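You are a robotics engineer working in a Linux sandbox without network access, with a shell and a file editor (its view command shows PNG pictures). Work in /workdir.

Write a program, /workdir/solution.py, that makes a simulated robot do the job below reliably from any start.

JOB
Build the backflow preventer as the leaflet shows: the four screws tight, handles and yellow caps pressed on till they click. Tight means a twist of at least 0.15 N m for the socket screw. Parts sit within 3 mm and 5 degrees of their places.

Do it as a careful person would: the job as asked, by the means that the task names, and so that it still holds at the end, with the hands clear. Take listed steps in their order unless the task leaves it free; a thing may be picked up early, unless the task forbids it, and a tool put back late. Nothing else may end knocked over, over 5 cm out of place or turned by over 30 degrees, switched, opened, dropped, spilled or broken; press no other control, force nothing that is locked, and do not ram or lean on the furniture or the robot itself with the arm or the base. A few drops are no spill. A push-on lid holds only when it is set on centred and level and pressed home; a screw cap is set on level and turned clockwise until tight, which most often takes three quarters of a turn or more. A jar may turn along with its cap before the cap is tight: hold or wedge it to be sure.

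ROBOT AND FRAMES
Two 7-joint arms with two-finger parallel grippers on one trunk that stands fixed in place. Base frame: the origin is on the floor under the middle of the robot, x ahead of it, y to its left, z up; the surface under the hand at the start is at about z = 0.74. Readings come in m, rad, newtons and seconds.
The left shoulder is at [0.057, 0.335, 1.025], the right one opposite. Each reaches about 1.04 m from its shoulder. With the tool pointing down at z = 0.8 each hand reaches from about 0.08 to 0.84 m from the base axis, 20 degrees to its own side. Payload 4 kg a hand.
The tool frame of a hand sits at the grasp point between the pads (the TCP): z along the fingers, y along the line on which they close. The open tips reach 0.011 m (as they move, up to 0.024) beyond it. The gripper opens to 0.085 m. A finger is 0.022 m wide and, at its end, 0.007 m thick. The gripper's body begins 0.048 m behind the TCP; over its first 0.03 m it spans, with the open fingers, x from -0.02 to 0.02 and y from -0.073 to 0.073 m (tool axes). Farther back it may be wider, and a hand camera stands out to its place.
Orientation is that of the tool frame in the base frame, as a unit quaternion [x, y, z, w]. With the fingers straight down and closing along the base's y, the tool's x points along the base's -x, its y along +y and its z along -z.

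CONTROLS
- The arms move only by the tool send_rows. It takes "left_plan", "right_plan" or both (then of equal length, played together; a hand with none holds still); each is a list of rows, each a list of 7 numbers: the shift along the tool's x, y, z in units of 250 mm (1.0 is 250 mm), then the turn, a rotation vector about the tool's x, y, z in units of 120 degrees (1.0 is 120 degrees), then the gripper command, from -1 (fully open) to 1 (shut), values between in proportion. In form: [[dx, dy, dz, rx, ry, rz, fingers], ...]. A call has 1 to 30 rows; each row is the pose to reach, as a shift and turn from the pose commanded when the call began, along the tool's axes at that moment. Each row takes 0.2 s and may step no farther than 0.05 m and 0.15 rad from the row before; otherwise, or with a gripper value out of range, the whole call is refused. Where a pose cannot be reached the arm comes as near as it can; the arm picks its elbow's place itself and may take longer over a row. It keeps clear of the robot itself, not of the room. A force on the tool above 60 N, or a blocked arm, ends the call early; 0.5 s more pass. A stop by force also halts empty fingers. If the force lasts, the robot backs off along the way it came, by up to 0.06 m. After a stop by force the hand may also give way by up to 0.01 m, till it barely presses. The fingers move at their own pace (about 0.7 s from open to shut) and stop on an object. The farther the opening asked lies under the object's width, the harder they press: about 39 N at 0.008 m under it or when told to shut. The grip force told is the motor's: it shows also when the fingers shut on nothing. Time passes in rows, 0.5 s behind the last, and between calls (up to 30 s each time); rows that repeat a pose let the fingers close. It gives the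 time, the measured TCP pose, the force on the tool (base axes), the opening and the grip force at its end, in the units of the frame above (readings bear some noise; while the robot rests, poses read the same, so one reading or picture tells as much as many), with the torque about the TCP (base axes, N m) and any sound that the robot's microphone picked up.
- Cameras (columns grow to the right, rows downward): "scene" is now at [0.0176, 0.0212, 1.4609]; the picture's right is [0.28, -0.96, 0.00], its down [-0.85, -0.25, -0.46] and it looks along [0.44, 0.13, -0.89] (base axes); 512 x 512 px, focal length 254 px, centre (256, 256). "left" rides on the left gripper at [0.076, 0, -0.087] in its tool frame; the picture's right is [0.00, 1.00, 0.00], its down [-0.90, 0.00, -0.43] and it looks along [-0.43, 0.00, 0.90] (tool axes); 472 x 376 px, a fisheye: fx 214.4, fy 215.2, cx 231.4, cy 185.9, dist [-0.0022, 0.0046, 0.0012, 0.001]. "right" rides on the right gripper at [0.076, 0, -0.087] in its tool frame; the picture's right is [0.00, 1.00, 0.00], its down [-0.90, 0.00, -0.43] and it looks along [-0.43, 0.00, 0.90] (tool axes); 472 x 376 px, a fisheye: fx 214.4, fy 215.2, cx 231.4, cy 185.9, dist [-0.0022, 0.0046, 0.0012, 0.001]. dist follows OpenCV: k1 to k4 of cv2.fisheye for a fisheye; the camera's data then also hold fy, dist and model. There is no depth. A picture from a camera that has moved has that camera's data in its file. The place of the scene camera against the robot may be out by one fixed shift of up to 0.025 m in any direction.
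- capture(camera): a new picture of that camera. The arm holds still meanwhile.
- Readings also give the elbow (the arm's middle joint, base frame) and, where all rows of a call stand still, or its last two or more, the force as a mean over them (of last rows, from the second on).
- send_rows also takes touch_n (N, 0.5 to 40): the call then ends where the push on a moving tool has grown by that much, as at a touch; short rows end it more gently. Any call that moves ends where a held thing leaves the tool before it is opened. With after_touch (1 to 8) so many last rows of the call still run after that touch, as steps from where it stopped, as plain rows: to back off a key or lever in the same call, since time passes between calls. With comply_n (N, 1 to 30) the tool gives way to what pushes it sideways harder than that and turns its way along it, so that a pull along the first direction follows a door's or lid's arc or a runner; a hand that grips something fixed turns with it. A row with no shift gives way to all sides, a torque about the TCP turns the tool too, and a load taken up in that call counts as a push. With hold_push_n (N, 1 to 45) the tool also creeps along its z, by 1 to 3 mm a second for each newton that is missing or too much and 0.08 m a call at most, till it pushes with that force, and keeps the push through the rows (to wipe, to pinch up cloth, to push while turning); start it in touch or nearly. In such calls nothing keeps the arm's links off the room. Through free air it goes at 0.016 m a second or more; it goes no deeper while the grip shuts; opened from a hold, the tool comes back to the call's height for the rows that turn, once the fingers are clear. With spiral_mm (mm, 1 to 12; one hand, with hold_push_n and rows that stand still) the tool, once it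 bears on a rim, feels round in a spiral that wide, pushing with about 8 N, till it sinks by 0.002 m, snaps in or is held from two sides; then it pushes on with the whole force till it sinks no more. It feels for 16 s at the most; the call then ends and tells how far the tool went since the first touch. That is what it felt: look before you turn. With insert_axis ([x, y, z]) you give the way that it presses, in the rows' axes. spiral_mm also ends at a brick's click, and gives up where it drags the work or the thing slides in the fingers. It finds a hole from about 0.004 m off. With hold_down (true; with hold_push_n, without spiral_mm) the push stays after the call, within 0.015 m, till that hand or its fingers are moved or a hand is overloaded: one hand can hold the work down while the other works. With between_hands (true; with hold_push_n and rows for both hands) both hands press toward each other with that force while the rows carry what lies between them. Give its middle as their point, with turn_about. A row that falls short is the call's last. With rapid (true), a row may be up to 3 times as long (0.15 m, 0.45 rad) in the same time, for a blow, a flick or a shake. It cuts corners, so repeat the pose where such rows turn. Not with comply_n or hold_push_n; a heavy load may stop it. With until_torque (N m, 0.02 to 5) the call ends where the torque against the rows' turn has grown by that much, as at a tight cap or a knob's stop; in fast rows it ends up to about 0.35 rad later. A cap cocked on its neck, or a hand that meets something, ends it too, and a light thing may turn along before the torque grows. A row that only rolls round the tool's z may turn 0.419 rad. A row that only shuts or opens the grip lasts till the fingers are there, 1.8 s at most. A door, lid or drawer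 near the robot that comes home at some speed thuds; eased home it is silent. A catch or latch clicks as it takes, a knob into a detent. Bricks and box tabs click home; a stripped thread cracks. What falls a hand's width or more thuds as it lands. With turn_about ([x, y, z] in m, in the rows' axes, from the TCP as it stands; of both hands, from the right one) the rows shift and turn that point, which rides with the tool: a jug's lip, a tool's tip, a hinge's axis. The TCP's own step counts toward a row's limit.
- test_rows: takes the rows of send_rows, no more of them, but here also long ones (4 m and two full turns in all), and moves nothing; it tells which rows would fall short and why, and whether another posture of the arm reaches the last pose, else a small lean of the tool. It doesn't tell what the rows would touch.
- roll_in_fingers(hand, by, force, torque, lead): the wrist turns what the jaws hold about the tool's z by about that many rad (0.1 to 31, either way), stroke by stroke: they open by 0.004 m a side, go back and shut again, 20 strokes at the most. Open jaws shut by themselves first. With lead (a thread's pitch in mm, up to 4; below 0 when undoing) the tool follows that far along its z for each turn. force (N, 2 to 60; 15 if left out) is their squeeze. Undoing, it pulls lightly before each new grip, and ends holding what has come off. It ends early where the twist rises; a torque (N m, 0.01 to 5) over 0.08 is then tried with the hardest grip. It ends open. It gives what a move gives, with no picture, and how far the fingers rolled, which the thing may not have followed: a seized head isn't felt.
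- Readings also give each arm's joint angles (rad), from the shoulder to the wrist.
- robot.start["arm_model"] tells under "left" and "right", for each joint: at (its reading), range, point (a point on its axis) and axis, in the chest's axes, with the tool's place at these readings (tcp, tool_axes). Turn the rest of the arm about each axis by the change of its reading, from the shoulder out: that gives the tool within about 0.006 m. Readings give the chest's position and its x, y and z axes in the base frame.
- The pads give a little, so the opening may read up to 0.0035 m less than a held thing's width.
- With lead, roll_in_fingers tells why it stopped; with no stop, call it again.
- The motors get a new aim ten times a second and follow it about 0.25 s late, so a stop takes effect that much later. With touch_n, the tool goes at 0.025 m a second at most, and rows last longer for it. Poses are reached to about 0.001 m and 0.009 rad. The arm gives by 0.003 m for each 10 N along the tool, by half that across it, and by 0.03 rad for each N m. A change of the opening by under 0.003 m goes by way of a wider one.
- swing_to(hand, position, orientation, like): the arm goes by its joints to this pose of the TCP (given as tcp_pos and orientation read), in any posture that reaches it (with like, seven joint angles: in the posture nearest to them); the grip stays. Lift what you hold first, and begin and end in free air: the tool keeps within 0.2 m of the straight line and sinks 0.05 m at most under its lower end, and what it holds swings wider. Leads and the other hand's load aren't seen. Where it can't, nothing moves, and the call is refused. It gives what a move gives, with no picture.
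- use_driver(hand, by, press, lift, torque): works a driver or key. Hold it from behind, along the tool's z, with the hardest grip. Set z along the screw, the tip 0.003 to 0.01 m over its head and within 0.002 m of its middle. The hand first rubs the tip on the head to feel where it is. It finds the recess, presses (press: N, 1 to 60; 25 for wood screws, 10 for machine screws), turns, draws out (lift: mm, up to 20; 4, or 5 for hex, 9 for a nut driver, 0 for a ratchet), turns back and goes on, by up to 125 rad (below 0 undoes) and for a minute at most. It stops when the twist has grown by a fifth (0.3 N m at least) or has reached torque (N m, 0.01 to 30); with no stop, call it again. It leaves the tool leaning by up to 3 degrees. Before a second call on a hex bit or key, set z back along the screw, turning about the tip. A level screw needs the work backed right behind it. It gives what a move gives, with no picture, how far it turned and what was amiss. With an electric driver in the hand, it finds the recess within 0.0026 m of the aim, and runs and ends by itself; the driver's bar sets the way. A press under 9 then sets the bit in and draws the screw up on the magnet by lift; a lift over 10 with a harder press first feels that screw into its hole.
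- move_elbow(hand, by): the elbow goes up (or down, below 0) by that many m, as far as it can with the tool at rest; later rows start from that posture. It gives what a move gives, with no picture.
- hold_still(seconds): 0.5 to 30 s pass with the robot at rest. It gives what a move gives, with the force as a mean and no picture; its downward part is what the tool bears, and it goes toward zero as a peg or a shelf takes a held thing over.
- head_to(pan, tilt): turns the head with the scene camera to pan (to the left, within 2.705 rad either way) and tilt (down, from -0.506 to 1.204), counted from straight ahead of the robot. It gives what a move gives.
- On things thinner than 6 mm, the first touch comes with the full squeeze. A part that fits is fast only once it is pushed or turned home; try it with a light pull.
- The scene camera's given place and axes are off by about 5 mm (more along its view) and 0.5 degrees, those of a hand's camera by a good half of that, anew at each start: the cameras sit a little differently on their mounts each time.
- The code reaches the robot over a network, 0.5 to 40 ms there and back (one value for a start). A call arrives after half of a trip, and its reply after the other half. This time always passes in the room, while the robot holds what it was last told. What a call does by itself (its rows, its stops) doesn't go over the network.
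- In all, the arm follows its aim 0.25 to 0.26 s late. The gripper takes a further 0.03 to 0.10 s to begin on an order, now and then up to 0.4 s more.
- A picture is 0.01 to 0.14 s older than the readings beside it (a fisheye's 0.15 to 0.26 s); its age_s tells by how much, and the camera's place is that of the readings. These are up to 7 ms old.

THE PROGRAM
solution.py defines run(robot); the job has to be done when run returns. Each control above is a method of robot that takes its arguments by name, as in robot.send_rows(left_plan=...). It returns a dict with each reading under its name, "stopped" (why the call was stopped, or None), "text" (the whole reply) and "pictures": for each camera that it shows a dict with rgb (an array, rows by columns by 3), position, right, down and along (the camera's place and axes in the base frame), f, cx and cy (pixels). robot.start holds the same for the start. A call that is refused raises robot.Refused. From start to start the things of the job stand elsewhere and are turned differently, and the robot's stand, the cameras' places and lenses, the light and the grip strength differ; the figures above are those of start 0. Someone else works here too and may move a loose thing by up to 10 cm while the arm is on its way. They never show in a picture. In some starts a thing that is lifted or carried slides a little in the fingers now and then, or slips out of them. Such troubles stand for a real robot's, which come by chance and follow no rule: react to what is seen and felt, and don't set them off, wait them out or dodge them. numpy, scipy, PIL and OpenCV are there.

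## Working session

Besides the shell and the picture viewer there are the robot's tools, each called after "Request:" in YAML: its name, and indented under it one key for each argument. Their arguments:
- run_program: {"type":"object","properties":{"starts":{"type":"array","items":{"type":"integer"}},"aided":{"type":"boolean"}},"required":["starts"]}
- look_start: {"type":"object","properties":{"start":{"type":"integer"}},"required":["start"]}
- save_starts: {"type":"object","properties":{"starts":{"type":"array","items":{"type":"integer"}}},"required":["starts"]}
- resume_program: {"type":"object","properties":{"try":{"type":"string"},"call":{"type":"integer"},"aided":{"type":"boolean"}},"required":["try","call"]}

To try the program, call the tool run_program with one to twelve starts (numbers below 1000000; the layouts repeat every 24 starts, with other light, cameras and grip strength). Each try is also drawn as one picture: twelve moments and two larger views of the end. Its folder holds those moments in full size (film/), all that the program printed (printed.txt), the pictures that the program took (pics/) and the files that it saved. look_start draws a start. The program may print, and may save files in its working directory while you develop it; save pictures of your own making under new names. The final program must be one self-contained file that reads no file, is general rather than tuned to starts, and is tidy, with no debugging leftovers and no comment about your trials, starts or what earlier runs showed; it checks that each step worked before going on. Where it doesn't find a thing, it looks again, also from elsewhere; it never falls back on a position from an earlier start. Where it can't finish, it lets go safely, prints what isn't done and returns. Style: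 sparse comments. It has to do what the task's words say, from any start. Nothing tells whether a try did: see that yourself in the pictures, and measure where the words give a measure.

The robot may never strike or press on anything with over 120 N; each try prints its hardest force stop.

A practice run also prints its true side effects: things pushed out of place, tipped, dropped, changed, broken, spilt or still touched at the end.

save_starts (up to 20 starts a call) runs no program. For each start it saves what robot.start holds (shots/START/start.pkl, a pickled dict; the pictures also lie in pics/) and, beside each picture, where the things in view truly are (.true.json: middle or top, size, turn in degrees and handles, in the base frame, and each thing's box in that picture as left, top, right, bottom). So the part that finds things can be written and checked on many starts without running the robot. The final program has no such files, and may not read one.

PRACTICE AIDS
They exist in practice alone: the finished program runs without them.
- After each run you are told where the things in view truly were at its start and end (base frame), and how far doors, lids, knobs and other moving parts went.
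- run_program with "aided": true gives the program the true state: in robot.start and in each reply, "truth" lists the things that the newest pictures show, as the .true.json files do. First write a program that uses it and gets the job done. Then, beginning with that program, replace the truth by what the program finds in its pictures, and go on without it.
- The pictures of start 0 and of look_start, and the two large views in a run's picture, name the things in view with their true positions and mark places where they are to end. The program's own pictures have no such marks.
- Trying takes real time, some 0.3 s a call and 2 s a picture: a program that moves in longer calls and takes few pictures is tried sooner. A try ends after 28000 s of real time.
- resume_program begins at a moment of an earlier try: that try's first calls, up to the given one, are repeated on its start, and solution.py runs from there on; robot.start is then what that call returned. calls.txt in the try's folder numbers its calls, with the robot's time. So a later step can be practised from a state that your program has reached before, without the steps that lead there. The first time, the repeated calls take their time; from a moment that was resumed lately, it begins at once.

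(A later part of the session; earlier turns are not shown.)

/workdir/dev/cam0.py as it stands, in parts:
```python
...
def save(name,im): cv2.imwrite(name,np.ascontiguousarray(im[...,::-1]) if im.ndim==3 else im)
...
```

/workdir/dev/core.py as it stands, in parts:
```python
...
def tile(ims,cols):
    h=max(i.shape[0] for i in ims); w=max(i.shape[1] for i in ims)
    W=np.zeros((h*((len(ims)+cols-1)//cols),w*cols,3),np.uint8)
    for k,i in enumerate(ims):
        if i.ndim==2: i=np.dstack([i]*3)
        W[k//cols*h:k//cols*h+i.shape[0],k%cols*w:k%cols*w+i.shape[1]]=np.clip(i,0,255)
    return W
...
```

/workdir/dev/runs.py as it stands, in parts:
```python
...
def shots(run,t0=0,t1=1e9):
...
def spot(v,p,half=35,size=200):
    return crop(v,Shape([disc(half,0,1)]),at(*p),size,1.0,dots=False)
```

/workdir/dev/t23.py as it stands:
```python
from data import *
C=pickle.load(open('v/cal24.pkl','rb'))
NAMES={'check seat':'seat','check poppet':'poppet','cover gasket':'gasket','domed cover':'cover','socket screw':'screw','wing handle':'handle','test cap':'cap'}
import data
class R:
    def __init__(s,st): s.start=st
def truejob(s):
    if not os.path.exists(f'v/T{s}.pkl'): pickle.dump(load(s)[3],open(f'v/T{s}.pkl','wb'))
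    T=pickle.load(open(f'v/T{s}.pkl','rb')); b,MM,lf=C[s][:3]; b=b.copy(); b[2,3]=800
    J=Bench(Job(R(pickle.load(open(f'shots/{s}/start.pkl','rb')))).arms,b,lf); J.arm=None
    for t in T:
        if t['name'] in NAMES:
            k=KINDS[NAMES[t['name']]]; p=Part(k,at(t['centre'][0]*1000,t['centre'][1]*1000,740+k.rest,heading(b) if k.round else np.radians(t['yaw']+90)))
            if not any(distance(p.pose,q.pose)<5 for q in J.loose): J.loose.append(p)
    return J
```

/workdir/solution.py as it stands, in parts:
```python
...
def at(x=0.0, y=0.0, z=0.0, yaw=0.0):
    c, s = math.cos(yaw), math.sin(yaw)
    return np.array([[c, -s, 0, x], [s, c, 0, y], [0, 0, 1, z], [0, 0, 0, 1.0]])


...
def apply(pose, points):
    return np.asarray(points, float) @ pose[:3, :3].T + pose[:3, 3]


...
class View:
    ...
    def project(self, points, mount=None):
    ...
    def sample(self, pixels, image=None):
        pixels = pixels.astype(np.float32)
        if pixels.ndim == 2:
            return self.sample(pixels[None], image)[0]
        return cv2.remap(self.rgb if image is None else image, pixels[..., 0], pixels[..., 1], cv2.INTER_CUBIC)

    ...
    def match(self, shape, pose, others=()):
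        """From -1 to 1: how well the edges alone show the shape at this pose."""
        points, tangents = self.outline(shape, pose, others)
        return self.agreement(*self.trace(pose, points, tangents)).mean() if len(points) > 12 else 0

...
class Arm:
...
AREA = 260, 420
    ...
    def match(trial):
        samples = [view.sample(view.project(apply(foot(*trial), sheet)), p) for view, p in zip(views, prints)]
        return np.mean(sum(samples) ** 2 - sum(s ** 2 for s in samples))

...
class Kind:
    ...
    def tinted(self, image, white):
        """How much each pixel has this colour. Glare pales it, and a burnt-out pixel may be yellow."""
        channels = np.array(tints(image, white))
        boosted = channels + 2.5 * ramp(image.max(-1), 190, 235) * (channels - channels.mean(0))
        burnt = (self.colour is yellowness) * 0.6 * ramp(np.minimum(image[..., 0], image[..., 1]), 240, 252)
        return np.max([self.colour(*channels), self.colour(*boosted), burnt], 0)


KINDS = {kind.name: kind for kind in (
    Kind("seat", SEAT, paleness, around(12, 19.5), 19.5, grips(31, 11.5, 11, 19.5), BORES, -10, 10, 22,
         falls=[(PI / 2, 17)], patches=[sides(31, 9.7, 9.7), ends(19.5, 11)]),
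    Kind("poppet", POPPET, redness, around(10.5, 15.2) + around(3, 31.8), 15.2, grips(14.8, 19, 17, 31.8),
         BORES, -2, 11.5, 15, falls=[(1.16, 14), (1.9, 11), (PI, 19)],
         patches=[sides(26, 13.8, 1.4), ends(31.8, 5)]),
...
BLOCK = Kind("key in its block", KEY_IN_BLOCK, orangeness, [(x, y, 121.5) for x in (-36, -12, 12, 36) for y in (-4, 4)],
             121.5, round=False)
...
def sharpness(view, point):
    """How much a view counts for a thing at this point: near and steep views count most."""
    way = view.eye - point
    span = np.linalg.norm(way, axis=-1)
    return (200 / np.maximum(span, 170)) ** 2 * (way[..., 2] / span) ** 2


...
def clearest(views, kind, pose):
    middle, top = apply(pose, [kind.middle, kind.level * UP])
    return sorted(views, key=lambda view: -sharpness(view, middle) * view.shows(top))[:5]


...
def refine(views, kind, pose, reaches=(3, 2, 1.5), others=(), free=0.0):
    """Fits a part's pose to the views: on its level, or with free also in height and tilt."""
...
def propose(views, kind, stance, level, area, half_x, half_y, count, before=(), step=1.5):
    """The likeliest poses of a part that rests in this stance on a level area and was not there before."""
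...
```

```bash
cd /workdir && cat src/b_models.py; sed -n 96,470p src/e_finding.py
```

```text
BORES = [(0, -21), (0, 21)]
SCREW_HOLES = [(-18, 58), (18, -58), (18, 58), (-18, -58)]
STEMS = [(0, -130), (0, 130)]
COCKS = [(0, -90), (0, 90), (-50, 0)]


def plate_holes(radius, z, places):
    return [(x, y, radius, z) for x, y in places]


FLANGE = Shape([slab(28, 69, -0.1, 0, corner=9)], plate_holes(15.7, 0, BORES) + plate_holes(4, 0, SCREW_HOLES), 3)
BODY = Shape([slab(28, 69, -10, 0, corner=9), slab(22, 43, -60, -10), slab(14, 185, -47, -17),
              slab(14, 7, -37, -23, x=-36), disc(6.5, -38, -12, -50, 0)]
             + [disc(8.5, -17, -4, x, y) for x, y in COCKS] + [disc(5, -4, 7, x, y) for x, y in COCKS]
             + [p for _, y in STEMS for p in (slab(18, 27, -50, -14, y=y), disc(9, -14, -4, y=y),
                                              slab(4, 4, -4, 7, y=y), slab(18, 8, -60, -14, y=y * 1.28),
                                              slab(31, 8, -60, -55, y=y * 1.28))], FLANGE.holes)
SEAT = Shape([disc(15.5, 0, 19.5)], [(0, 0, 9, 19.5), (0, 0, 9, 0), (0, 0, 15.5, 3.5), (0, 0, 15.5, 16)])
POPPET = Shape([disc(7.6, 0, 12.4), disc(13, 12.4, 15.2), disc(7.4, 15.2, 31.8)])
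GASKET = Shape([slab(27.9, 69, 0, 3.2, corner=9.5)],
               plate_holes(16, 3.2, BORES) + plate_holes(4.8, 3.2, SCREW_HOLES), 3)
COVER = Shape([slab(28, 69, 0, 7, corner=9)] + [disc(8.7, 6, 13.3, x, y) for x, y in SCREW_HOLES]
              + [disc(19.2, 6, 31, x, y) for x, y in BORES], plate_holes(4.8, 13.3, SCREW_HOLES) + FLANGE.holes, 3)
SCREW = Shape([disc(4, 0, 25.3), disc(6.5, 25.3, 33)], [(0, 0, 3.3, 33)], 1.5)
HANDLE = Shape([disc(9, 0, 18.3), slab(3.4, 26.4, 2.3, 16.5)], [(0, 0, 4.6, 0), (0, 0, 9, 11.7)])
CAP = Shape([disc(7.3, 0, 13), disc(8, 13, 15.6)], [(0, 0, 5.3, 0)], 1.5)
KEY_IN_BLOCK = Shape([slab(45, 27, 0, 42), disc(3.3, 42, 94), disc(7, 94, 115), slab(48, 7.5, 114.5, 121.5)], step=3)
KEY_PLACE = at(z=10)
KEY_BAR, BAR_ON_KEY = Shape([disc(8, -45.6, 45.6), disc(5.6, -48, 48)]), at(z=108) @ spin(y=PI / 2)
KEY_PROFILE = Shape([disc(3.3, 0, 84), disc(7, 84, 100), slab(47, 0.1, 100, 116)])
BODY_POINTS = BODY.surface()
# ---------------------------------------------------------------- finding the parts

def redness(red, green, blue):
    return ramp(red - green, 0.1, 0.4) * ramp(blue - green, -0.45, -0.25)


def yellowness(red, green, blue):
    return ramp(np.minimum(red, green) - blue, 0.15, 0.5) * ramp(green - red, -0.4, -0.25)


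def orangeness(red, green, blue):
    return ramp(red - green, 0.05, 0.25) * ramp(green - blue, 0.15, 0.35)


def blueness(red, green, blue):
    return ramp(blue - red, 0.25, 0.55)


def greenness(red, green, blue):
    return ramp(green - np.maximum(red, blue), 0.04, 0.15)


def greyness(red, green, blue):
    return ramp(np.maximum(np.abs(red - blue), np.abs(red - green)), 0.5, 0.3)


def paleness(red, green, blue):
    return greyness(red, green, blue) * ramp(green, -1.2, -0.7)


def darkness(red, green, blue):
    return greyness(red, green, blue) * ramp(green, -0.2, -0.6)


def around(radius, z):
    return [(radius * math.cos(a), radius * math.sin(a), z) for a in np.arange(8) * PI / 4]


def plate_spots(z):
    return [(x, y, z) for x in (-22, 22) for y in (-42, 0, 42)] + [(0, y, z) for y in (-62, -48, 48, 62)]


@dataclass(eq=False)
class Grip:
    width: float
    pose: np.ndarray    # of the tool, on the upright part
    cost: float
    plain: bool


def grips(width, tip, low, high, twists=(0,), cost=0, aside=(0,)):
    """Grips with the fingertips at height tip and the pads between low and high: tilted, shifted and twisted."""
    pad = [(x, 0, -z) for x in np.arange(-10.75, 11, 0.5) for z in np.arange(0.25, 30, 0.5)]
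    found = []
    for tilt in (0, -0.15, 0.15, -0.25, -0.3, 0.3, -0.45, 0.45, -0.6, 0.6, -0.75, -0.95, -1.15):
        tips = tool((0, 0, max(tip, low + 11 * abs(math.sin(tilt)))), 0, tilt)
        x, _, z = apply(tips, pad).T
        covered = x[z < high]
        for shift, twist, far in product((0, -5, 5, -9, 9), twists, aside):
            offset = shift - covered.mean()
            if np.sum(np.abs(covered + offset) < 1) >= min(24, 5 * (high - low)):
                pose = at(yaw=twist) @ shifted(tips, (offset + far, 0, 0)) @ at(z=-fingertip(width))
                found.append(Grip(width, pose, cost + 7 * abs(tilt) + (shift / 4) ** 2 + 3 * abs(twist) + abs(far) / 4,
                                  not (shift or twist or far or tilt == -0.25 or tilt < -0.7)))
    return found


def side_grips(kind, width, patch, half_x, half_z):
    """Grips from all round on two opposite patches of a toppled part. The y of their frame runs between them."""
    spots = list(product(np.linspace(-half_x, half_x, 5), [0], np.linspace(-half_z, half_z, 15)))
    tilts = [PI / 2] if kind.round and abs(patch[2, 1]) > 0.5 else np.arange(-15, 17) * PI / 16
    found = []
    for tilt, across, deep in product(tilts, (0, -3, 3, -6, 6, -8.5, 8.5), (-0.5, 1.5, 3, 5)):
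        tips = tool((0, 0, 0), 0, tilt) @ at(across, 0, deep)
        x, _, z = apply(inverse(tips), spots).T
        inset = np.minimum(11 - np.abs(x), -z)
        share, pose = np.mean(inset > 1), patch @ tips @ at(z=-fingertip(width))
        if share > 0.25 and inset.max() > 2.8 \
                and hand_shape(width + 2).signed_distance(apply(inverse(kind.turns[0] @ pose), kind.points)).min() > 0:
            found.append(Grip(width, pose, 9 - 3 * share + 1.5 * max(5 - inset.max(), 0), False))
    return found


def sides(width, z, half_height, half_width=0, yaw=0, aside=0):
    return width, at(aside, 0, z, yaw), half_width, half_height


def ends(length, half_width):
    return length, at(z=length / 2) @ spin(x=PI / 2), half_width, half_width


@dataclass(eq=False)
class Kind:
    name: str
    shape: Shape
    colour: object
    spots: list         # where its colour shows
    level: float        # height of its clearest rim
    grips: list = ()
    places: list = ()   # on the body
    home: float = 0.0   # height of its foot there
    entry: float = 0.0  # lift at which it meets its counterpart
    hover: float = 0.0  # lift at which it is clear of the body
    rest: float = 0.0   # height of its foot on the bench
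    falls: list = ()    # other ways to rest: tilt, and height of the clearest edges
    props: list = ()    # likewise, ways to lean on something
    patches: list = ()  # where it can be gripped then
    leans: list = ()    # poses on an edge or in the air from which it settles upright
    round: bool = True
    clicks: bool = False

    def __post_init__(self):
        self.spots, self.points = np.array(self.spots, float), self.shape.surface()
        self.plain_grips = [grip for grip in self.grips if grip.plain]
        self.middle = self.points[:, 2].max() / 2 * UP
        self.stances = [(at(z=self.rest), self.rest + self.level)] + [self.toppled(*fall) for fall in self.falls]
        self.landings = [np.eye(4), *self.leans]

    def toppled(self, tilt, level):
        pose = spin(y=tilt) @ frame(-self.middle)
        return shifted(pose, -self.shape.lowest(pose) * UP), level

    @cached_property
    def side_grips(self):
        return [grip for patch in self.patches for grip in side_grips(self, *patch)]

    @cached_property
    def turns(self):
        """The turns about its axis under which a grip stays the same."""
        return [at(yaw=yaw) for yaw in (np.arange(24) * PI / 12 if self.round else (PI / 2, -PI / 2))]

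    def tinted(self, image, white):
        """How much each pixel has this colour. Glare pales it, and a burnt-out pixel may be yellow."""
        channels = np.array(tints(image, white))
        boosted = channels + 2.5 * ramp(image.max(-1), 190, 235) * (channels - channels.mean(0))
        burnt = (self.colour is yellowness) * 0.6 * ramp(np.minimum(image[..., 0], image[..., 1]), 240, 252)
        return np.max([self.colour(*channels), self.colour(*boosted), burnt], 0)


KINDS = {kind.name: kind for kind in (
    Kind("seat", SEAT, paleness, around(12, 19.5), 19.5, grips(31, 11.5, 11, 19.5), BORES, -10, 10, 22,
         falls=[(PI / 2, 17)], patches=[sides(31, 9.7, 9.7), ends(19.5, 11)]),
    Kind("poppet", POPPET, redness, around(10.5, 15.2) + around(3, 31.8), 15.2, grips(14.8, 19, 17, 31.8),
         BORES, -2, 11.5, 15, falls=[(1.16, 14), (1.9, 11), (PI, 19)],
         patches=[sides(26, 13.8, 1.4), ends(31.8, 5)]),
    Kind("gasket", GASKET, greenness, plate_spots(3.2), 3.2,
         grips(55.8, -1.5, -6, 3.2) + grips(55.8, 0.9, 0.9, 3.2, cost=5, aside=(0, -20, 20, -42, 42)),
         [(0, 0)], 0, 9.5, 34, rest=18, falls=[(0, 3.2)], props=[(1.1, 47)],
         patches=[(3.2, at(x, 22, 1.6) @ spin(x=PI / 2), 5, 5) for x in (-42, 0, 42)], round=False,
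         leans=[turned(np.eye(4), side * np.array((28, 0, 0)), (0, side * 1.2, 0)) for side in (-1, 1)]),
    Kind("cover", COVER, darkness, plate_spots(7), 7, grips(56, 2, 1.3, 7, aside=(0, -16, 16)),
         [(0, 0)], 3, 6.5, 31, falls=[(1.97, 46), (PI, 31)], props=[(1, 48)],
         patches=[sides(56, 3.5, 3.5, 8, aside=30), sides(80.4, 22, 7, yaw=PI / 2)], round=False,
         leans=[turned(np.eye(4), side * np.array(edge), side * np.array(turn)) for side in (-1, 1)
                for edge, turn in (((0, 69, 0), (-1, 0, 0)), ((28, 0, 0), (0, 0.7, 0)))]),
    Kind("screw", SCREW, paleness, around(5, 33), 33, grips(13, 24.5, 21, 33), SCREW_HOLES, -1, 17.3, 21,
         falls=[(1.45, 6), (PI, 7.7)], patches=[sides(13, 29.1, 3.8), sides(8, 11, 10), ends(33, 2.8)]),
    Kind("handle", HANDLE, blueness, around(5, 18) + [(0, y, 16.5) for y in (-22, -15, 15, 22)], 16.5,
         grips(18, 5, 2, 18, (0, -0.3, 0.3)) + grips(52.8, 11.5, 9, 16.5, (PI / 2,)), STEMS, -3, 10, 14,
         falls=[(PI / 2, 11), (PI, 16)], patches=[sides(52.8, 9.4, 7, 2.5, PI / 2), ends(18.3, 6)],
         leans=[at(z=3)], round=False, clicks=True),
    Kind("cap", CAP, yellowness, around(5, 15.6) + around(4, 4)[::2], 15.6, grips(16, 5, 2, 15.6), COCKS, -3, 10, 14,
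         falls=[(PI / 2, 9), (PI, 15.6)], patches=[sides(16, 7.8, 7.8), ends(15.6, 5)], leans=[at(z=5)],
         clicks=True))}
BLOCK = Kind("key in its block", KEY_IN_BLOCK, orangeness, [(x, y, 121.5) for x in (-36, -12, 12, 36) for y in (-4, 4)],
             121.5, round=False)
KEY = Kind("key", Shape([disc(3.3, 0, 84), disc(7, 84, 100), slab(48, 8, 100, 116)]), None, [], 116,
           entry=32, hover=40, round=False)


@dataclass(eq=False)
class Part:
    kind: Kind
    pose: np.ndarray
    examined: bool = False

    @property
    def middle(self):
        return apply(self.pose, self.kind.middle)

    @property
    def top(self):
        points = self.points
        highest = points[points[:, 2] > points[:, 2].max() - 0.5]
        return np.array([*(highest.min(0) + highest.max(0))[:2] / 2, points[:, 2].max()])

    @property
    def upright(self):
        return self.pose[2, 2] > 0.97

    @property
    def points(self):
        return apply(self.pose, self.kind.points)

    @property
    def spots(self):
        return apply(self.pose, self.kind.spots)

    @property
    def placed(self):
        return self.kind.shape, self.pose

    def overlaps(self, other):
        """Whether the middle of one lies over or under the other."""
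        plumb = np.arange(-40, 41)[:, None] * UP
        return any(a.kind.shape.signed_distance(apply(inverse(a.pose), b.middle + plumb)).min() < 3
                   for a, b in ((self, other), (other, self)))

    def sits_at(self, place, slack=1.0):
        error = inverse(place) @ self.pose
        off = apply(error, self.kind.middle) - self.kind.middle
        skew = 0 if self.kind.round else abs(wrapped(2 * heading(error))) / 2
        return (math.hypot(*off[:2]) + 50 * skew < slack * (1.5 if self.kind.round else 0.9)
                and abs(off[2]) < 2 * slack and error[2, 2] > math.cos(0.07 * slack))


def sharpness(view, point):
    """How much a view counts for a thing at this point: near and steep views count most."""
    way = view.eye - point
    span = np.linalg.norm(way, axis=-1)
    return (200 / np.maximum(span, 170)) ** 2 * (way[..., 2] / span) ** 2


def likeness(views, kind, pose, others=()):
    """From 0 to 1: how well the views show this part at this pose; and how much they could tell."""
    edges = colour = weights = 0
    for view in views:
        points, tangents = view.outline(kind.shape, pose, others)
        spots = view.project(apply(pose, kind.spots))
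        if len(points) < 12:
            continue
        shown = view.inside(spots)
        weight = sharpness(view, pose[:3, 3]) * shown.mean() * len(points)
        edges += weight * view.agreement(*view.trace(pose, points, tangents)).mean()
        colour += weight * (kind.tinted(view.sample(spots), view.white) * shown).sum() / max(shown.sum(), 1)
        weights += weight
    return (max(edges, 0) / weights * ramp(colour / weights, 0.15, 0.7) if weights else 0), weights


@dataclass(eq=False)
class Sighting(Part):
    score: float = 0.0
    weight: float = 0.0     # how many edges it explains, and how sharply


def clearest(views, kind, pose):
    middle, top = apply(pose, [kind.middle, kind.level * UP])
    return sorted(views, key=lambda view: -sharpness(view, middle) * view.shows(top))[:5]


def snapped(views, kind, pose, others):
    """Of the poses near this one on its level, the one whose edges agree best with the views."""
    middle, steps, merit = apply(pose, kind.middle), np.linspace(-4.5, 4.5, 7), 0
    trials = np.array([at(*middle + (x, y, 0), yaw) @ frame(-middle) @ pose
                       for x, y, yaw in product(steps, steps, (0, -0.2, 0.2, -0.4, 0.4))])
    axes = trials[:, :3, :3].transpose(0, 2, 1)
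    for view in clearest(views, kind, pose):
        points, tangents = (values[::2] for values in view.outline(kind.shape, pose, others))
        if len(points):
            edges = view.trace(np.eye(4), points @ axes + trials[:, None, :3, 3], tangents @ axes)
            merit = merit + sharpness(view, middle) * view.agreement(*edges).sum(1)
    return trials[np.argmax(merit)]


def refine(views, kind, pose, reaches=(3, 2, 1.5), others=(), free=0.0):
    """Fits a part's pose to the views: on its level, or with free also in height and tilt."""
    middle, views = apply(pose, kind.middle), clearest(views, kind, pose)

    def place(numbers):
        return shifted(turned(pose, middle, numbers[3:6]), numbers[:3]) @ at(yaw=numbers[6])

    spread = [5, 5, 5 * free, 0.2 * free, 0.2 * free, 0.15 * (lean(pose) > 0.1), 0.1 * (not kind.round)]
    fitted = place(fit(views, kind.shape, place, spread, reaches, others))
    return Sighting(kind, fitted, False, *likeness(views, kind, fitted, others))


def change(view, earlier, grid):
    """From 0 to 1 on a grid: where a view differs from an earlier one."""
    (now, seen), (then, seen_then) = view.flatten(grid), earlier.flatten(grid)
    both = seen & seen_then
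    ratio = ndimage.gaussian_filter(np.log((np.maximum(now, 0) + 25) / (np.maximum(then, 0) + 25)), (1, 1, 0))
    ratio -= np.median(ratio[both], 0) if both.any() else 0
    return ndimage.maximum_filter(np.where(both, ramp(np.abs(ratio).max(2), 0.1, 0.25), 1), 3)


def overlay(views, before, kind, grid):
    """The new edges and the part's colour on a level grid, averaged over the views."""
    field = colour = total = np.zeros(grid.shape[:2])
    for view, earlier in zip_longest(views, before):
        image, seen = view.flatten(grid)
        weight = ndimage.binary_erosion(seen, iterations=2) * sharpness(view, grid)
        field = field + weight * edge_field(image, 1.0) * (change(view, earlier, grid) if earlier else 1)
        colour, total = colour + weight * kind.tinted(image, view.white), total + weight
    return field / (total + 0.05), (colour / (total + 0.01)).astype(np.float32)


def propose(views, kind, stance, level, area, half_x, half_y, count, before=(), step=1.5):
    """The likeliest poses of a part that rests in this stance on a level area and was not there before."""
    grid = plane(area @ at(z=level), half_x, half_y, step)
    field, colour = overlay(views, before, kind, grid)
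    points, tangents = kind.shape.outline(apply(inverse(stance), 1e4 * UP))
    points, tangents, spots = apply(stance, points), tangents @ stance[:3, :3].T, apply(stance, kind.spots)
    lying = lean(stance) > 0.1
    near = np.abs(points[:, 2] - level) < (8 if lying else 2.5)
    spots = spots[(spots[:, 2] > level - 1) | (stance[2, 2] < 0.99)]
    yaws = np.arange(0, 2 * PI if lying else 0.01 if kind.round else PI, 3.0 / np.abs(points[:, :2]).max())
    scores = []
    for yaw in yaws:
        turn = at(yaw=yaw)
        tinted = cv2.filter2D(colour, -1, stencil(apply(turn, spots), 1, step).real.astype(np.float32))
        scores.append(edge_match(field, apply(turn, points[near]), apply(turn, tangents[near]), step)
                      * ramp(tinted, 0.1, 0.7))
    best, turns = np.max(scores, 0), np.argmax(scores, 0)
    peaks = np.argwhere((best == ndimage.maximum_filter(best, 9)) & (best > 0.1))
    poses = [at(*grid[row, column][:2], area[2, 3], heading(area) + yaws[turns[row, column]])
             for row, column in sorted(peaks, key=lambda cell: -best[tuple(cell)])[:count]]
    return [pose @ at(yaw=turn) @ stance for pose in poses for turn in ((0, PI) if lying else (0,))]


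def distinct(sightings, known=()):
    """The sightings, best first, that lie apart from the known parts and from better ones."""
    chosen = []
    for sighting in sightings:
        if not any(sighting.overlaps(other) for other in [*known, *chosen]):
            chosen.append(sighting)
    return chosen


def find_standing(views, kinds, area):
    """The parts of these kinds that stand on the bench, best first."""
    found = [refine(views, kind, pose) for kind in kinds
             for pose in propose(views, kind, *kind.stances[0], area, *AREA, 3 * len(kind.places) + 2)]
    globals()['FOUND'] = [(p.score, p) for p in found]  #D
    return sorted((part for part in found if part.score > 0.28), key=lambda part: -part.score)


def hollowness(views, part, built):
    """From -1 to 1: whether the foot of a handle or cap shows a dark socket, and its top none."""
    votes = weights = 0
    for view, (z, side) in product(views, ((0, -1), (2 * part.kind.middle[2], 1))):
        way = apply(inverse(part.pose), view.eye) - z * UP
        facing = side * way[2] / np.linalg.norm(way)
        spots = apply(part.pose, around(1.5, z) + around(3, z) + around(6.3, z))
        pixels = view.project(spots)
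        if facing > 0.3 and view.sample(pixels, view.free).mean() > 0.8 and hidden(spots, view.eye, built) < 0.1:
            light = np.log(np.maximum(view.sample(pixels).sum(1), 0) + 30)
            dark = ramp(np.median(light[16:]) - np.median(light[:16]), 0.05, 0.3)
            votes, weights = votes + facing * side * (0.4 - dark), weights + facing
    return votes / (0.6 * weights + 0.2)


def hidden(points, eye, things):
    """The share of the points that the things cover."""
    return np.any([shape.hides(apply(inverse(pose), points), apply(inverse(pose), eye)) for shape, pose in things],
                  0).mean()


def plausibility(views, part, table, built):
    """About 1 if the part has room and support at its pose, the views can tell, and it is the likely way round."""
    points = part.points[::2]
    gaps = np.min([shape.clearance(apply(inverse(pose), points)) for shape, pose in built], 0)
    room = ramp(np.mean(gaps < -1), 0.3, 0.08) * ramp(points[:, 2].min() - table, -4, -1)
    shown = room and (ramp(np.mean([hidden(part.spots, view.eye, built) for view in views]), 1, 0.6)
                      * ramp(hidden(points[::2], part.middle + 500 * UP, built), 0.95, 0.6))
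    support = 1 - 0.2 * ramp(min(gaps.min(), points[:, 2].min() - table), 2, 5)
    way_round = 1 - 0.15 * (part.pose[2, 2] < -0.8)
    if shown and part.kind.clicks:
        way_round = way_round ** 2 + 0.3 * hollowness(views, part, built)
    return room * shown * support * way_round


def leaning_poses(views, kind, centre, things):
    """The poses, either way up, in which a flat part near centre covers the most of its colour in the views."""
    worths = []
    for view in views:
```

```bash
cd /workdir && cat dev/w2.py dev/runs.py | head -150; sed -n 470,570p src/e_finding.py; diff v/src_032/g_job.py v/src_033/g_job.py | grep -n "height() <"
```

```text
# cache the survey result of a run
from runs import *
from t23 import R
import os
def survey(run):
    f=f'/workdir/cache/{run}.pkl'; b,ms=mounts(run); st=next(stream(f'/workdir/runs/{run}/calls.pkl'))[2]
    t0=float([x for x in open(f'/workdir/runs/{run}/log.txt') if 'calibrated' in x][0].split()[0])
    if not os.path.exists(f):
        V=shots(run,0,t0+0.1)[1]; V=V[:15]+V[-1:]
        lf=find_leaflet(V[3:8],b); B=Bench(Job(R(st)).arms,b,lf)
        for l in open(f'/workdir/runs/{run}/log.txt'):
            m=re.search(r'found (.*) [-0-9.]+ \[(.*)\] (-?\d+)',l)
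            if m and float(l.split()[0])<=t0+0.1: B.loose.append(Part(KINDS.get(m.group(1),BLOCK),at(*map(float,m.group(2).split()),np.radians(float(m.group(3))))))
        B.map_clutter(V); pickle.dump((lf,[(p.kind.name,p.pose) for p in B.loose],B.clutter,B.unseen),open(f,'wb'))
    lf,loose,cl,un=pickle.load(open(f,'rb')); B=Bench(Job(R(st)).arms,b,lf)
    B.loose=[Part(KINDS.get(n,BLOCK),p) for n,p in loose]; B.clutter,B.unseen=cl,un; B.t0=t0
    return B
def state(run,t,before=False):
    B=survey(run); cur=None; b=B.body
    if before: B.before=[v.without([p.placed for p in B.loose]) for v in shots(run,0,B.t0)[1][:8]]
    for l in open(f'/workdir/runs/{run}/log.txt'):
        if not l.strip() or not re.match(r' *[0-9.]+ #',l) or float(l.split()[0])>=t-0.01: continue
        m=re.search(r'PLAN (\w+) .*\+\d+ \[(.*)\] -> (\[(.*)\]|None)',l)
        if m:
            src=b@at(*map(float,m.group(2).split())); B.loose=[p for p in B.loose if not(p.kind.name==m.group(1) and distance(p.pose,src)<8)]
            if m.group(4): cur=Part(KINDS[m.group(1)],b@at(*map(float,m.group(4).split())))
        if ' DONE' in l and cur: B.fitted.append(cur); cur=None
    return B
if __name__=='__main__':
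    os.makedirs('/workdir/cache',exist_ok=True)
    for r in sys.argv[1:]: B=survey(r); print(r,len(B.loose),len(B.clutter),flush=True)
from t31 import *
import re
def mounts(run):
    l=[x for x in open(f'/workdir/runs/{run}/log.txt') if 'calibrated' in x][0]
    g=[np.array(a.split(),float) for a in re.findall(r'\[([^\]]*)\]',l)]; yaw=float(re.search(r'\] ([-0-9.]+) \[',l).group(1))
    b=at(*g[0][:2],800,np.radians(yaw)); return b,[m/[1,1,1,1e3,1e3,1e3] for m in g[1:]]
def shots(run,t0=0,t1=1e9):
    b,ms=mounts(run); M={}; last=None; out=[]; now=0
    for n,k,r in stream(f'/workdir/runs/{run}/calls.pkl'):
        if isinstance(r,str): continue
        now=r.get('time',now)
        if 'left_tcp_pos' in r: last=r
        if n=='capture' and k['camera']!='scene':
            sd=k['camera']
            if sd not in M: M[sd]=ms[len(M)]
            if t0<=now<=t1:
                P=frame(1000*np.array(last[sd+'_tcp_pos']),Rotation.from_quat(last[sd+'_orientation']).as_matrix())
                v=hand_view(r['pictures'][sd],P,1000*last[sd+'_finger_gap'],M[sd]); v.t=now; v.tool=P; v.side=sd; v.truth=r.get('truth',()); v.gap=1000*last[sd+'_finger_gap']; out.append(v)
    return b,out
def spot(v,p,half=35,size=200):
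    return crop(v,Shape([disc(half,0,1)]),at(*p),size,1.0,dots=False)
    for view in views:
        tinted = kind.tinted(view.rgb, view.white)
        worth = view.free * tinted - 0.7 * view.without(things).free * (1 - tinted)
        worths.append(ndimage.gaussian_filter(worth, 1).astype(np.float32))
    random, plate = np.random.default_rng(0), plane(np.eye(4), 24, 66, 12).reshape(-1, 3)
    middles = (*centre[:2], TABLE) + random.uniform((-150, -150, 0), (150, 150, 100), (20000, 3))
    votes = sum(view.sample(view.project(middles), worth) for view, worth in zip(views, worths))
    middles, turns = middles[np.argsort(-votes)[:100]].repeat(30, 0), Rotation.from_quat(random.normal(size=(3000, 4)))
    for spread in 12 * 0.8 ** np.arange(14):
        middles = middles + random.normal(0, spread, middles.shape)
        turns = turns * Rotation.from_rotvec(random.normal(0, spread / 50, middles.shape))
        axes, merit = turns.as_matrix(), 0
        points = middles[:, None] + plate @ axes.transpose(0, 2, 1)
        for view, worth in zip(views, worths):
            way = view.eye - middles
            size = np.abs((way * axes[:, :, 2]).sum(1)) / np.linalg.norm(way, axis=1) ** 3
            merit = merit + size * view.sample(view.project(points), worth).sum(1)
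        best = np.argsort(-merit * (points[..., 2].min(1) > TABLE - 3 - spread))[:100].repeat(12)
        middles, turns = middles[best], turns[best]
    return [frame(middles[0], turns[0].as_matrix()) @ spin(y=flip) @ at(z=-depth)
            for flip in (0, PI) for depth in (kind.level / 2, kind.middle[2])]


def find_lying(views, before, kind, areas, others, free, count, plausible, guesses=()):
    """Sightings of a part in any stance on any of the areas (pose and half sizes), less what the views before show."""
    def old(pose):
        return likeness([view for view in before if view.shows(apply(pose, kind.middle))], kind, pose, others)[0]

    def best(poses, count):
        poses = [snapped(views, kind, pose, others) if lean(pose) > 0.1 else pose
                 for pose in poses if plausible(Part(kind, shifted(pose, 5 * free * UP)))]
        return sorted(poses, key=lambda pose: 0.5 * old(pose) - likeness(views, kind, pose, others)[0])[:count]

    found = [refine(views, kind, pose, (6, 4, 3, 2, 1.5), others, free) for pose in guesses]
    for stance in kind.stances + [kind.toppled(*prop) for prop in kind.props]:
        poses = best([pose for area in areas for pose in propose(views, kind, *stance, *area, count, before)], 4)
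        turns = [yaw * PI / 6 * UP for yaw in range(1, 12) if lean(stance[0]) > 0.1] + around(0.45, 0) * free
        poses += best([turned(pose, apply(pose, kind.middle), turn) for pose in poses[:2] for turn in turns], 3)
        found += [refine(views, kind, pose, (4, 3, 2, 1.5), others, free) for pose in poses]
    for part in found:
        part.score = (part.score - 0.8 * old(part.pose)) * plausible(part)
    return [part for part in found if part.score > 0.12]


def settled(pose, kind, table):
    """The pose set straight if it nearly is, else turned about its axis till its y is level, as the fingers need."""
    middle = apply(pose, kind.middle)
    if lean(pose) < 0.1 and abs(kind.shape.lowest(pose) - table) < 2.5:
        pose = turned(pose, middle, np.cross(pose[:3, 2], UP) * np.sign(pose[2, 2]))
        return shifted(pose, (table - kind.shape.lowest(pose)) * UP)
    turn = wrapped(2 * math.atan2(pose[2, 1], pose[2, 0])) / 2
    return pose @ at(yaw=turn * (lean(pose) > 0.01 if kind.round else lean(pose) > 0.8 and abs(turn) < 0.3))


def find_slide(view, hand, load):
    """The held part's pose in the hand if the view shows that it has slid, else None."""
    shape, pads = load.part.kind.shape, (fingertip(load.width) - 5) * UP

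    def slid(x, z, turn):
        return shifted(turned(load.held, pads, (0, turn, 0)), (x, 0, z))

    def match(numbers):
        return view.match(shape, hand @ slid(*numbers))

    def settle(start, spread, reaches):
        return start + fit([view], shape, lambda n: hand @ slid(*start + n), spread, reaches)

    def worth(numbers):
        return match(numbers) - 0.0015 * (numbers[0] ** 2 + numbers[1] ** 2) - 0.3 * numbers[2] ** 2

    starts = [np.array([0.82 * shift, 0.58 * shift, turn]) for shift in np.arange(-5, 5.1, 1.25)
              for turn in np.arange(-0.36, 0.37, 0.09)]
    best = max((settle(start, [0.5, 0.5, 0.05], (2, 1.5)) for start in sorted(starts, key=worth)[-4:]), key=worth)
    still = max((np.array([0.82 * shift, 0.58 * shift, turn]) for shift in (-0.8, -0.4, 0, 0.4, 0.8)
                 for turn in (-0.04, 0, 0.04)), key=match)
    log('   in hand', load.part.kind.name, best * (1, 1, 57.3), 'match %.2f worth %.2f still %.2f' % (match(best), worth(best), match(still)))  #D
    globals()['SLIDE'] = best, worth(best), match(still), slid(*best)  #D
    return slid(*best) if worth(best) > max(match(still) + 0.08, 0.3) else None


def find_key(view, hand, held):
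    """The key's pose in the hand, from a view across its bar."""
    def place(numbers):
        return hand @ shifted(turned(held, np.zeros(3), (0, numbers[2], 0)), (numbers[0], 0, numbers[1]))

    points, tangents = view.outline(KEY_PROFILE, hand @ held)
    shifts = np.array(list(product(np.arange(-30, 30.1, 1.2), np.arange(-12, 12.1, 1.2))))
    best = (0.2, None)
    for turn in np.arange(-0.5, 0.51, 0.02):
        pose = place((0, 0, turn))
        trials = apply(pose, points) + (shifts @ hand[:3, [0, 2]].T)[:, None]
        match = view.agreement(*view.trace(np.eye(4), trials, tangents @ pose[:3, :3].T)).mean(1)
        if match.max() > best[0]:
            best = match.max(), np.array([*shifts[match.argmax()], turn])
    if best[1] is None:
        raise Failed("the key does not show in the hand")
    numbers = best[1] + fit([view], KEY_PROFILE, lambda n: place(best[1] + n), [2, 2, 0.04], (2, 1.5, 1.5))
    log('   key seen', '%.2f' % best[0], best[1] * (1, 1, 57.3), numbers * (1, 1, 57.3))  #D
    return inverse(hand) @ place(numbers)
4:<                 return height() < 1 + overhang
6:>                 return height() < 1.6 + overhang
```

```bash
cd /workdir && cat src/c_vision.py; awk '$1>395 && $1<420' runs/034_start85/log.txt | cut -c1-190
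```

```text
# ---------------------------------------------------------------- pictures

class View:
    """A picture with its camera. The mount holds the camera's error: shift, then turn."""

    def __init__(self, picture, mount=np.zeros(6)):
        left, _, right = np.linalg.svd(np.array([picture[k] for k in ("right", "down", "along")]).T)
        self.given = frame(1000 * np.array(picture["position"]), left @ right)
        self.rgb = np.asarray(picture["rgb"], np.float32)
        self.focal = np.array([picture["f"], picture.get("fy", picture["f"])])
        self.centre = np.array([picture["cx"], picture["cy"]])
        self.fisheye = picture["dist"] if picture.get("model") == "fisheye" else None
        self.mount, self.blockers = mount, []
        self.free = self.inside(np.dstack(np.indices(self.rgb.shape[:2])[::-1])).astype(np.float32)

    def camera(self, mount=None):
        mount = self.mount if mount is None else mount
        return self.given @ shifted(spin(*mount[3:]), mount[:3])

    @property
    def eye(self):
        return self.camera()[:3, 3]

    def project(self, points, mount=None):
        q = apply(inverse(self.camera(mount)), points)
        if self.fisheye is None:
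            scale = 1 / np.maximum(q[..., 2], 1)
        else:
            radius = np.maximum(np.hypot(q[..., 0], q[..., 1]), 1e-9)
            angle = np.arctan2(radius, q[..., 2])
            scale = angle * np.polyval([*self.fisheye[::-1], 1], angle ** 2) / radius
        return q[..., :2] * scale[..., None] * self.focal + self.centre

    def inside(self, pixels):
        height, width = self.rgb.shape[:2]
        within = (np.abs(pixels - (width / 2, height / 2)) < (width / 2 - 4, height / 2 - 4)).all(-1)
        return within & ((self.fisheye is None) | (np.linalg.norm(pixels - self.centre, axis=-1) < 225))

    def shows(self, point):
        return bool(self.sample(self.project(point[None]), self.free)[0] > 0.5)

    @cached_property
    def white(self):
        """The colour of the table: the median of the greyish pixels."""
        pixels = self.rgb[::3, ::3][self.free[::3, ::3] > 0]
        return np.median(pixels[np.ptp(pixels, axis=1) <= 0.35 * pixels.max(1)], 0)

    @cached_property
    def field(self):
        field = edge_field(self.rgb)
        return np.dstack([field.real, field.imag]).astype(np.float32)

    def without(self, things):
        """The same picture without what these shapes cover at their poses."""
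        covered = np.zeros(self.free.shape, np.uint8)
        for shape, pose in things:
            for prism in shape.prisms:
                levels = np.linspace(prism[5], prism[6], 2 + int((prism[6] - prism[5]) / 2))
                for polygon in self.project(apply(pose, rim(*prism[:5], 0, 3)[0] + levels[:, None, None] * UP)):
                    cv2.fillPoly(covered, [polygon.round().astype(np.int32)], 1)
        view = copy(self)
        view.free, view.blockers = self.free * (1 - cv2.dilate(covered, np.ones((3, 3)))), self.blockers + things
        return view

    def sample(self, pixels, image=None):
        pixels = pixels.astype(np.float32)
        if pixels.ndim == 2:
            return self.sample(pixels[None], image)[0]
        return cv2.remap(self.rgb if image is None else image, pixels[..., 0], pixels[..., 1], cv2.INTER_CUBIC)

    def flatten(self, grid):
        """The picture on the points of grid, and where it shows them."""
        pixels = self.project(grid)
        return self.sample(pixels), self.sample(pixels, self.free) > 0.9

    def outline(self, shape, pose, others=()):
        """The edges of the placed shape that this picture can show, in the shape's own frame."""
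        eye = self.eye
        points, tangents = shape.outline(apply(inverse(pose), eye))
        world = apply(pose, points)
        seen = self.inside(self.project(world))
        for other, place in [*self.blockers, *others]:
            back = inverse(place)
            seen[seen] = ~other.hides(apply(back, world[seen]), apply(back, eye))
        return points[seen], tangents[seen]

    def trace(self, pose, points, tangents):
        pixels = self.project(apply(pose, points))
        along = self.project(apply(pose, points + 0.1 * tangents)) - pixels
        return pixels, along / np.maximum(np.linalg.norm(along, axis=-1, keepdims=True), 1e-9)

    def agreement(self, pixels, along):
        """From -1 to 1: whether the picture has an edge at these pixels that runs this way."""
        field = self.sample(pixels, self.field)
        return field[..., 0] * (along[..., 1] ** 2 - along[..., 0] ** 2) - 2 * field[..., 1] * along.prod(-1)

    def match(self, shape, pose, others=()):
        """From -1 to 1: how well the edges alone show the shape at this pose."""
        points, tangents = self.outline(shape, pose, others)
        return self.agreement(*self.trace(pose, points, tangents)).mean() if len(points) > 12 else 0

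    def edges(self, pose, points, tangents, reach):
        """For each point: the edge found across it within reach px, its normal and a weight."""
        pixels, along = self.trace(pose, points, tangents)
        normal = along[:, ::-1] * (1, -1)
        way = np.arange(-reach - 1.5, reach + 1.51, 0.25)
        across = pixels[:, None] + way[:, None] * normal[:, None]
        profile = sum(self.sample(across + side * along[:, None]) for side in (-0.8, 0, 0.8)) / 3
        slope = 4 * np.linalg.norm(ndimage.gaussian_filter1d(profile, 2.0, axis=1, order=1), axis=2)
        peak = np.zeros(slope.shape, bool)
        peak[:, 6:-6] = (slope[:, 6:-6] >= slope[:, 5:-7]) & (slope[:, 6:-6] > slope[:, 7:-5])
        best = np.argmax(peak * np.sqrt(slope) * np.exp(-0.5 * (way / reach) ** 2), 1).clip(1, len(way) - 2)
        before, top, after = (slope[np.arange(len(best)), best + k] for k in (-1, 0, 1))
        offset = way[best] + 0.25 * np.clip(0.5 * (before - after) / np.minimum(before - 2 * top + after, -1e-6), -1, 1)
        weight = peak.any(1) * (top > 5) * np.minimum(top / 25, 1)
        return pixels + offset[:, None] * normal, normal, weight


def plane(pose, half_x, half_y, step):
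    """A grid of points in the xy plane of pose; rows run along y."""
    x, y = np.meshgrid(np.arange(-half_x, half_x + 0.01, step), np.arange(-half_y, half_y + 0.01, step))
    return apply(pose, np.dstack([x, y, 0 * x]))


def edge_field(image, blur=0.8):
    """Edge direction as a doubled angle, of length up to one whatever the contrast."""
    image = np.log(np.maximum(image, 0) + 25)
    slope = (ndimage.gaussian_filter(image, (blur, blur, 0), (0, 1, 0))
             + 1j * ndimage.gaussian_filter(image, (blur, blur, 0), (1, 0, 0)))
    return (slope ** 2).sum(2) / ((np.abs(slope) ** 2).sum(2) + (0.05 / blur) ** 2)


def stencil(points, values, step):
    half = int(np.abs(points[:, :2]).max() / step) + 2
    kernel = np.zeros((2 * half + 1, 2 * half + 1), complex)
    column, row = np.round(points[:, :2] / step).astype(int).T + half
    np.add.at(kernel, (row, column), values / len(points))
    return kernel


def edge_match(field, points, tangents, step):
    """How well level edges, centred on each cell in turn, agree with a flattened edge field."""
    kernel = stencil(points, -(tangents[:, 0] + 1j * tangents[:, 1]) ** 2, step)
    return sum(cv2.filter2D(part(field).astype(np.float32), -1, part(kernel).astype(np.float32),
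                            borderType=cv2.BORDER_CONSTANT) for part in (np.real, np.imag))


def fit(views, shape, place, spread, reaches, others=(), mount=None):
    """Finds the numbers for which the shape at place(numbers) lies on the edges in the views.

    spread says how far from zero each may be; with mount, the last six correct the camera."""
    scale = np.diag(np.array(spread, float))[:, np.flatnonzero(spread)]
    scaled = np.zeros(scale.shape[1])
    for reach in reaches:
        pose = place(scale @ scaled)
        found = []
        for view in views:
            points, tangents = view.outline(shape, pose, others)
            if len(points):
                found.append((view, points, *view.edges(pose, points, tangents, reach)))

        def errors(trial):
            moved = place(scale @ trial)
            camera = None if mount is None else (scale @ trial)[-6:]
            return np.concatenate([weight * ((view.project(apply(moved, points), camera) - edge) * normal).sum(1)
                                   for view, points, edge, normal, weight in found] + [0.3 * trial])

        scaled = least_squares(errors, scaled, loss="cauchy", f_scale=max(0.3, reach / 5), max_nfev=8).x
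        if mount is not None:
            mount[:] = (scale @ scaled)[-6:]
    return scale @ scaled
 398.4 #197     . send_rows r 11 {'touch_n': 7} [374.3 271.7 812.8] gap 70.0 grip 0.1 F [1.0, -0.6, -0.5] T [-0.01, 0.04, 0.0] q [ 1.09  1.11 -0.    0.75  0.    1.28  0.41] 
 398.4 #198     . capture right
 398.4 #198    close look 0.32 [-0.4  -1.73] -0.2
 401.2 #199     . send_rows r 11 {'touch_n': 5} [377.5 268.4 760.7] gap 70.0 grip 0.0 F [0.6, 0.0, 0.0] T [-0.02, 0.01, 0.0] q [ 1.09  1.16  0.02  0.81 -0.03  1.17  0.41] 
 401.9 #200     . send_rows r 1  [374.4 270.3 762. ] gap 70.0 grip 0.0 F [0.8, 0.1, 0.1] T [0.01, 0.01, 0.04] q [ 1.09  1.16  0.02  0.81 -0.03  1.17  0.41] 
 402.7 #201     . send_rows r 1  [375.2 270.7 762. ] gap 70.0 grip 0.0 F [0.1, 0.6, -0.5] T [-0.02, 0.02, -0.03] q [ 1.09  1.18  0.02  0.77 -0.03  1.2   0.41] 
 403.4 #202     . send_rows r 1  [375.5 269.2 760.6] gap 70.0 grip 0.0 F [0.5, -0.6, 0.6] T [0.01, 0.0, 0.02] q [ 1.09  1.16  0.02  0.81 -0.03  1.17  0.41] 
 404.1 #203     . send_rows r 1  [375.4 271.1 762.7] gap 70.0 grip 0.1 F [0.5, 0.3, 0.3] T [0.0, -0.01, -0.01] q [ 1.09  1.18  0.02  0.77 -0.03  1.2   0.41] 
 404.8 #204     . send_rows r 1  [375.4 269.5 760.4] gap 70.0 grip 0.1 F [-0.3, -0.2, 0.1] T [0.01, 0.0, 0.0] q [ 1.09  1.16  0.02  0.81 -0.02  1.17  0.41] 
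 405.5 #205     . send_rows r 1  [375.6 269.5 760.8] gap 70.0 grip 0.1 F [0.2, 0.0, 0.1] T [0.01, -0.01, -0.02] q [ 1.09  1.16  0.02  0.81 -0.02  1.17  0.41] 
 407.1 #206     . send_rows r 1  [375.5 269.6 761.9] gap 56.0 grip 24.8 F [0.7, 1.3, -0.5] T [-0.14, 0.08, 0.0] q [ 1.09  1.16  0.02  0.81 -0.02  1.17  0.41] 
 409.1 #207     . send_rows r 7  [377.2 269.7 811.4] gap 56.0 grip 24.5 F [-0.8, 0.4, -1.0] T [0.02, 0.04, 0.0] q [ 1.09  1.11  0.02  0.75 -0.02  1.28  0.41] 
 412.2 #208     . send_rows r 13  [591.7  38.9 871.6] gap 56.0 grip 25.0 F [-0.3, 0.4, -0.5] T [-0.04, 0.0, -0.02] q [ 0.59  0.96 -0.04  0.89  0.02  1.29  0.95] 
 413.3 #209     . send_rows r 3  [595.3  40.2 864.1] gap 56.0 grip 24.4 F [0.1, 0.3, -1.5] T [-0.01, -0.01, 0.0] q [ 0.6   0.97 -0.01  0.88  0.01  1.28  0.96] 
 415.2 #210     . send_rows r 7 {'touch_n': 5} [595.5  40.  831.9] gap 56.0 grip 24.8 F [0.0, -0.7, -0.3] T [-0.02, -0.02, 0.02] q [ 0.6   1.   -0.01  0.92  0.01  1.21  0.96] 
 416.7 #211     . send_rows r 5 {'touch_n': 4} [594.2  39.9 831. ] gap 56.0 grip 24.8 F [0.1, -0.6, -1.3] T [0.01, 0.0, 0.02] q [ 0.59  1.   -0.01  0.94  0.01  1.2   0.97] 
 416.7 #211    push 6.1 [-0.54  0.17] [ 0.1 -0.6 -1.3] 
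 418.2 #212     . send_rows r 5 {'touch_n': 4} [594.3  39.8 828.4] gap 56.0 grip 25.2 F [-0.8, -0.8, -1.1] T [0.02, 0.04, -0.02] q [ 0.6   1.   -0.01  0.93  0.01  1.2   0.96] 
 418.2 #212    push 3.5 [-0.35 -0.15] [-0.8 -0.8 -1.1] 
 419.8 #213     . send_rows r 7 {'touch_n': 6} [594.5  39.8 827.3] gap 56.0 grip 25.2 F [-0.5, 0.4, 0.6] T [-0.05, 0.06, 0.0] q [ 0.59  1.01 -0.02  0.93  0.01  1.2   0.97] stopped in row 5 (
 419.8 #213    push 2.4 [-0.24  0.01] [-0.5  0.4  0.6] 
```

```bash
cd /workdir && export OMP_NUM_THREADS=1 OPENBLAS_NUM_THREADS=1 && cat > dev/z5.py <<'E'
from w2 import *
import solution
run='034_start85'
b,V=shots(run,0,645)
pickle.dump((b,V),open('cache/z5.pkl','wb'))
S=[v for v in V if v.t<90]; S=S[:15]+S[-1:]
K=KINDS['screw']
ims=[]
for p in ((458,176),(512,143)):
    pose=at(*p,740)
    for v in clearest(S,K,pose)+[S[0]]: ims.append(spot(v,(*p,756),35,200))
    r=refine(S,K,pose); print(p,r.score,r.weight,r.pose[:3,3])
    for v in clearest(S,K,pose):
        print('   t',v.t,'sharp %.2f'%sharpness(v,pose[:3,3]),'match %.2f'%v.match(K.shape,r.pose),'colour %.2f'%K.tinted(v.sample(v.project(r.spots)),v.white).mean())
pose=at(377,271,740)
for v in [v for v in V if 440<v.t<565][:6]: ims.append(spot(v,apply(v.tool,(0,0,20)) if v.t<500 else (376,271,750),85,200))
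save('v/a.png',tile(ims,6))
area=b@at(z=-60)@at(-90,-70)
for kind in (K,BLOCK):
  for pose in propose(S,kind,*kind.stances[0],area,*AREA,30 if kind is K else 6):
    r=refine(S,kind,pose); print(kind.name,pose[:2,3].round(),'%.2f'%r.score)
E
timeout 550 python3 dev/z5.py
```

```text
(458, 176) 0.21041826223630525 198.68556726592553 [457.75 176.54 740.  ]
   t 31.6 sharp 0.58 match 0.11 colour 1.00
   t 21.8 sharp 0.57 match 0.12 colour 1.00
   t 58.9 sharp 0.38 match 0.19 colour 1.00
   t 29.6 sharp 0.30 match 0.34 colour 1.00
   t 53.1 sharp 0.29 match 0.42 colour 1.00
(512, 143) 0.3152126399125272 218.4215628355538 [511.66 142.69 740.  ]
   t 31.6 sharp 0.58 match 0.02 colour 1.00
   t 33.4 sharp 0.56 match 0.39 colour 0.99
   t 56.7 sharp 0.51 match 0.56 colour 1.00
   t 53.1 sharp 0.44 match 0.47 colour 1.00
   t 58.9 sharp 0.41 match 0.05 colour 1.00
screw [512. 144.] 0.32
screw [500.  94.] 0.40
screw [641. -64.] 0.17
screw [530. 330.] 0.12
screw [458. 177.] 0.21
screw [351. 378.] 0.23
screw [494. 330.] 0.22
screw [399. 316.] 0.20
screw [467. -24.] 0.28
screw [ 657. -433.] 0.19
screw [ 479. -200.] 0.08
screw [ 606. -129.] 0.13
screw [645.  75.] 0.17
screw [585. 324.] 0.15
screw [ 320. -156.] 0.09
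screw [ 584. -130.] 0.12
screw [528. 217.] 0.12
screw [374. 348.] 0.06
screw [341. 357.] 0.17
screw [ 357. -428.] 0.10
screw [266. 363.] 0.11
screw [342. 222.] 0.08
screw [ 311. -260.] 0.01
screw [ 290. -434.] 0.02
screw [ 686. -246.] 0.00
screw [318.  48.] 0.11
screw [600. 321.] 0.15
screw [450. 186.] 0.19
screw [ 476. -426.] 0.00
screw [630. 321.] 0.04
key in its block [638. 296.] 0.14
key in its block [654. 299.] 0.11
key in its block [653. 308.] 0.01
key in its block [641. 309.] 0.00
key in its block [606. 279.] 0.03
key in its block [645. 320.] 0.05
```

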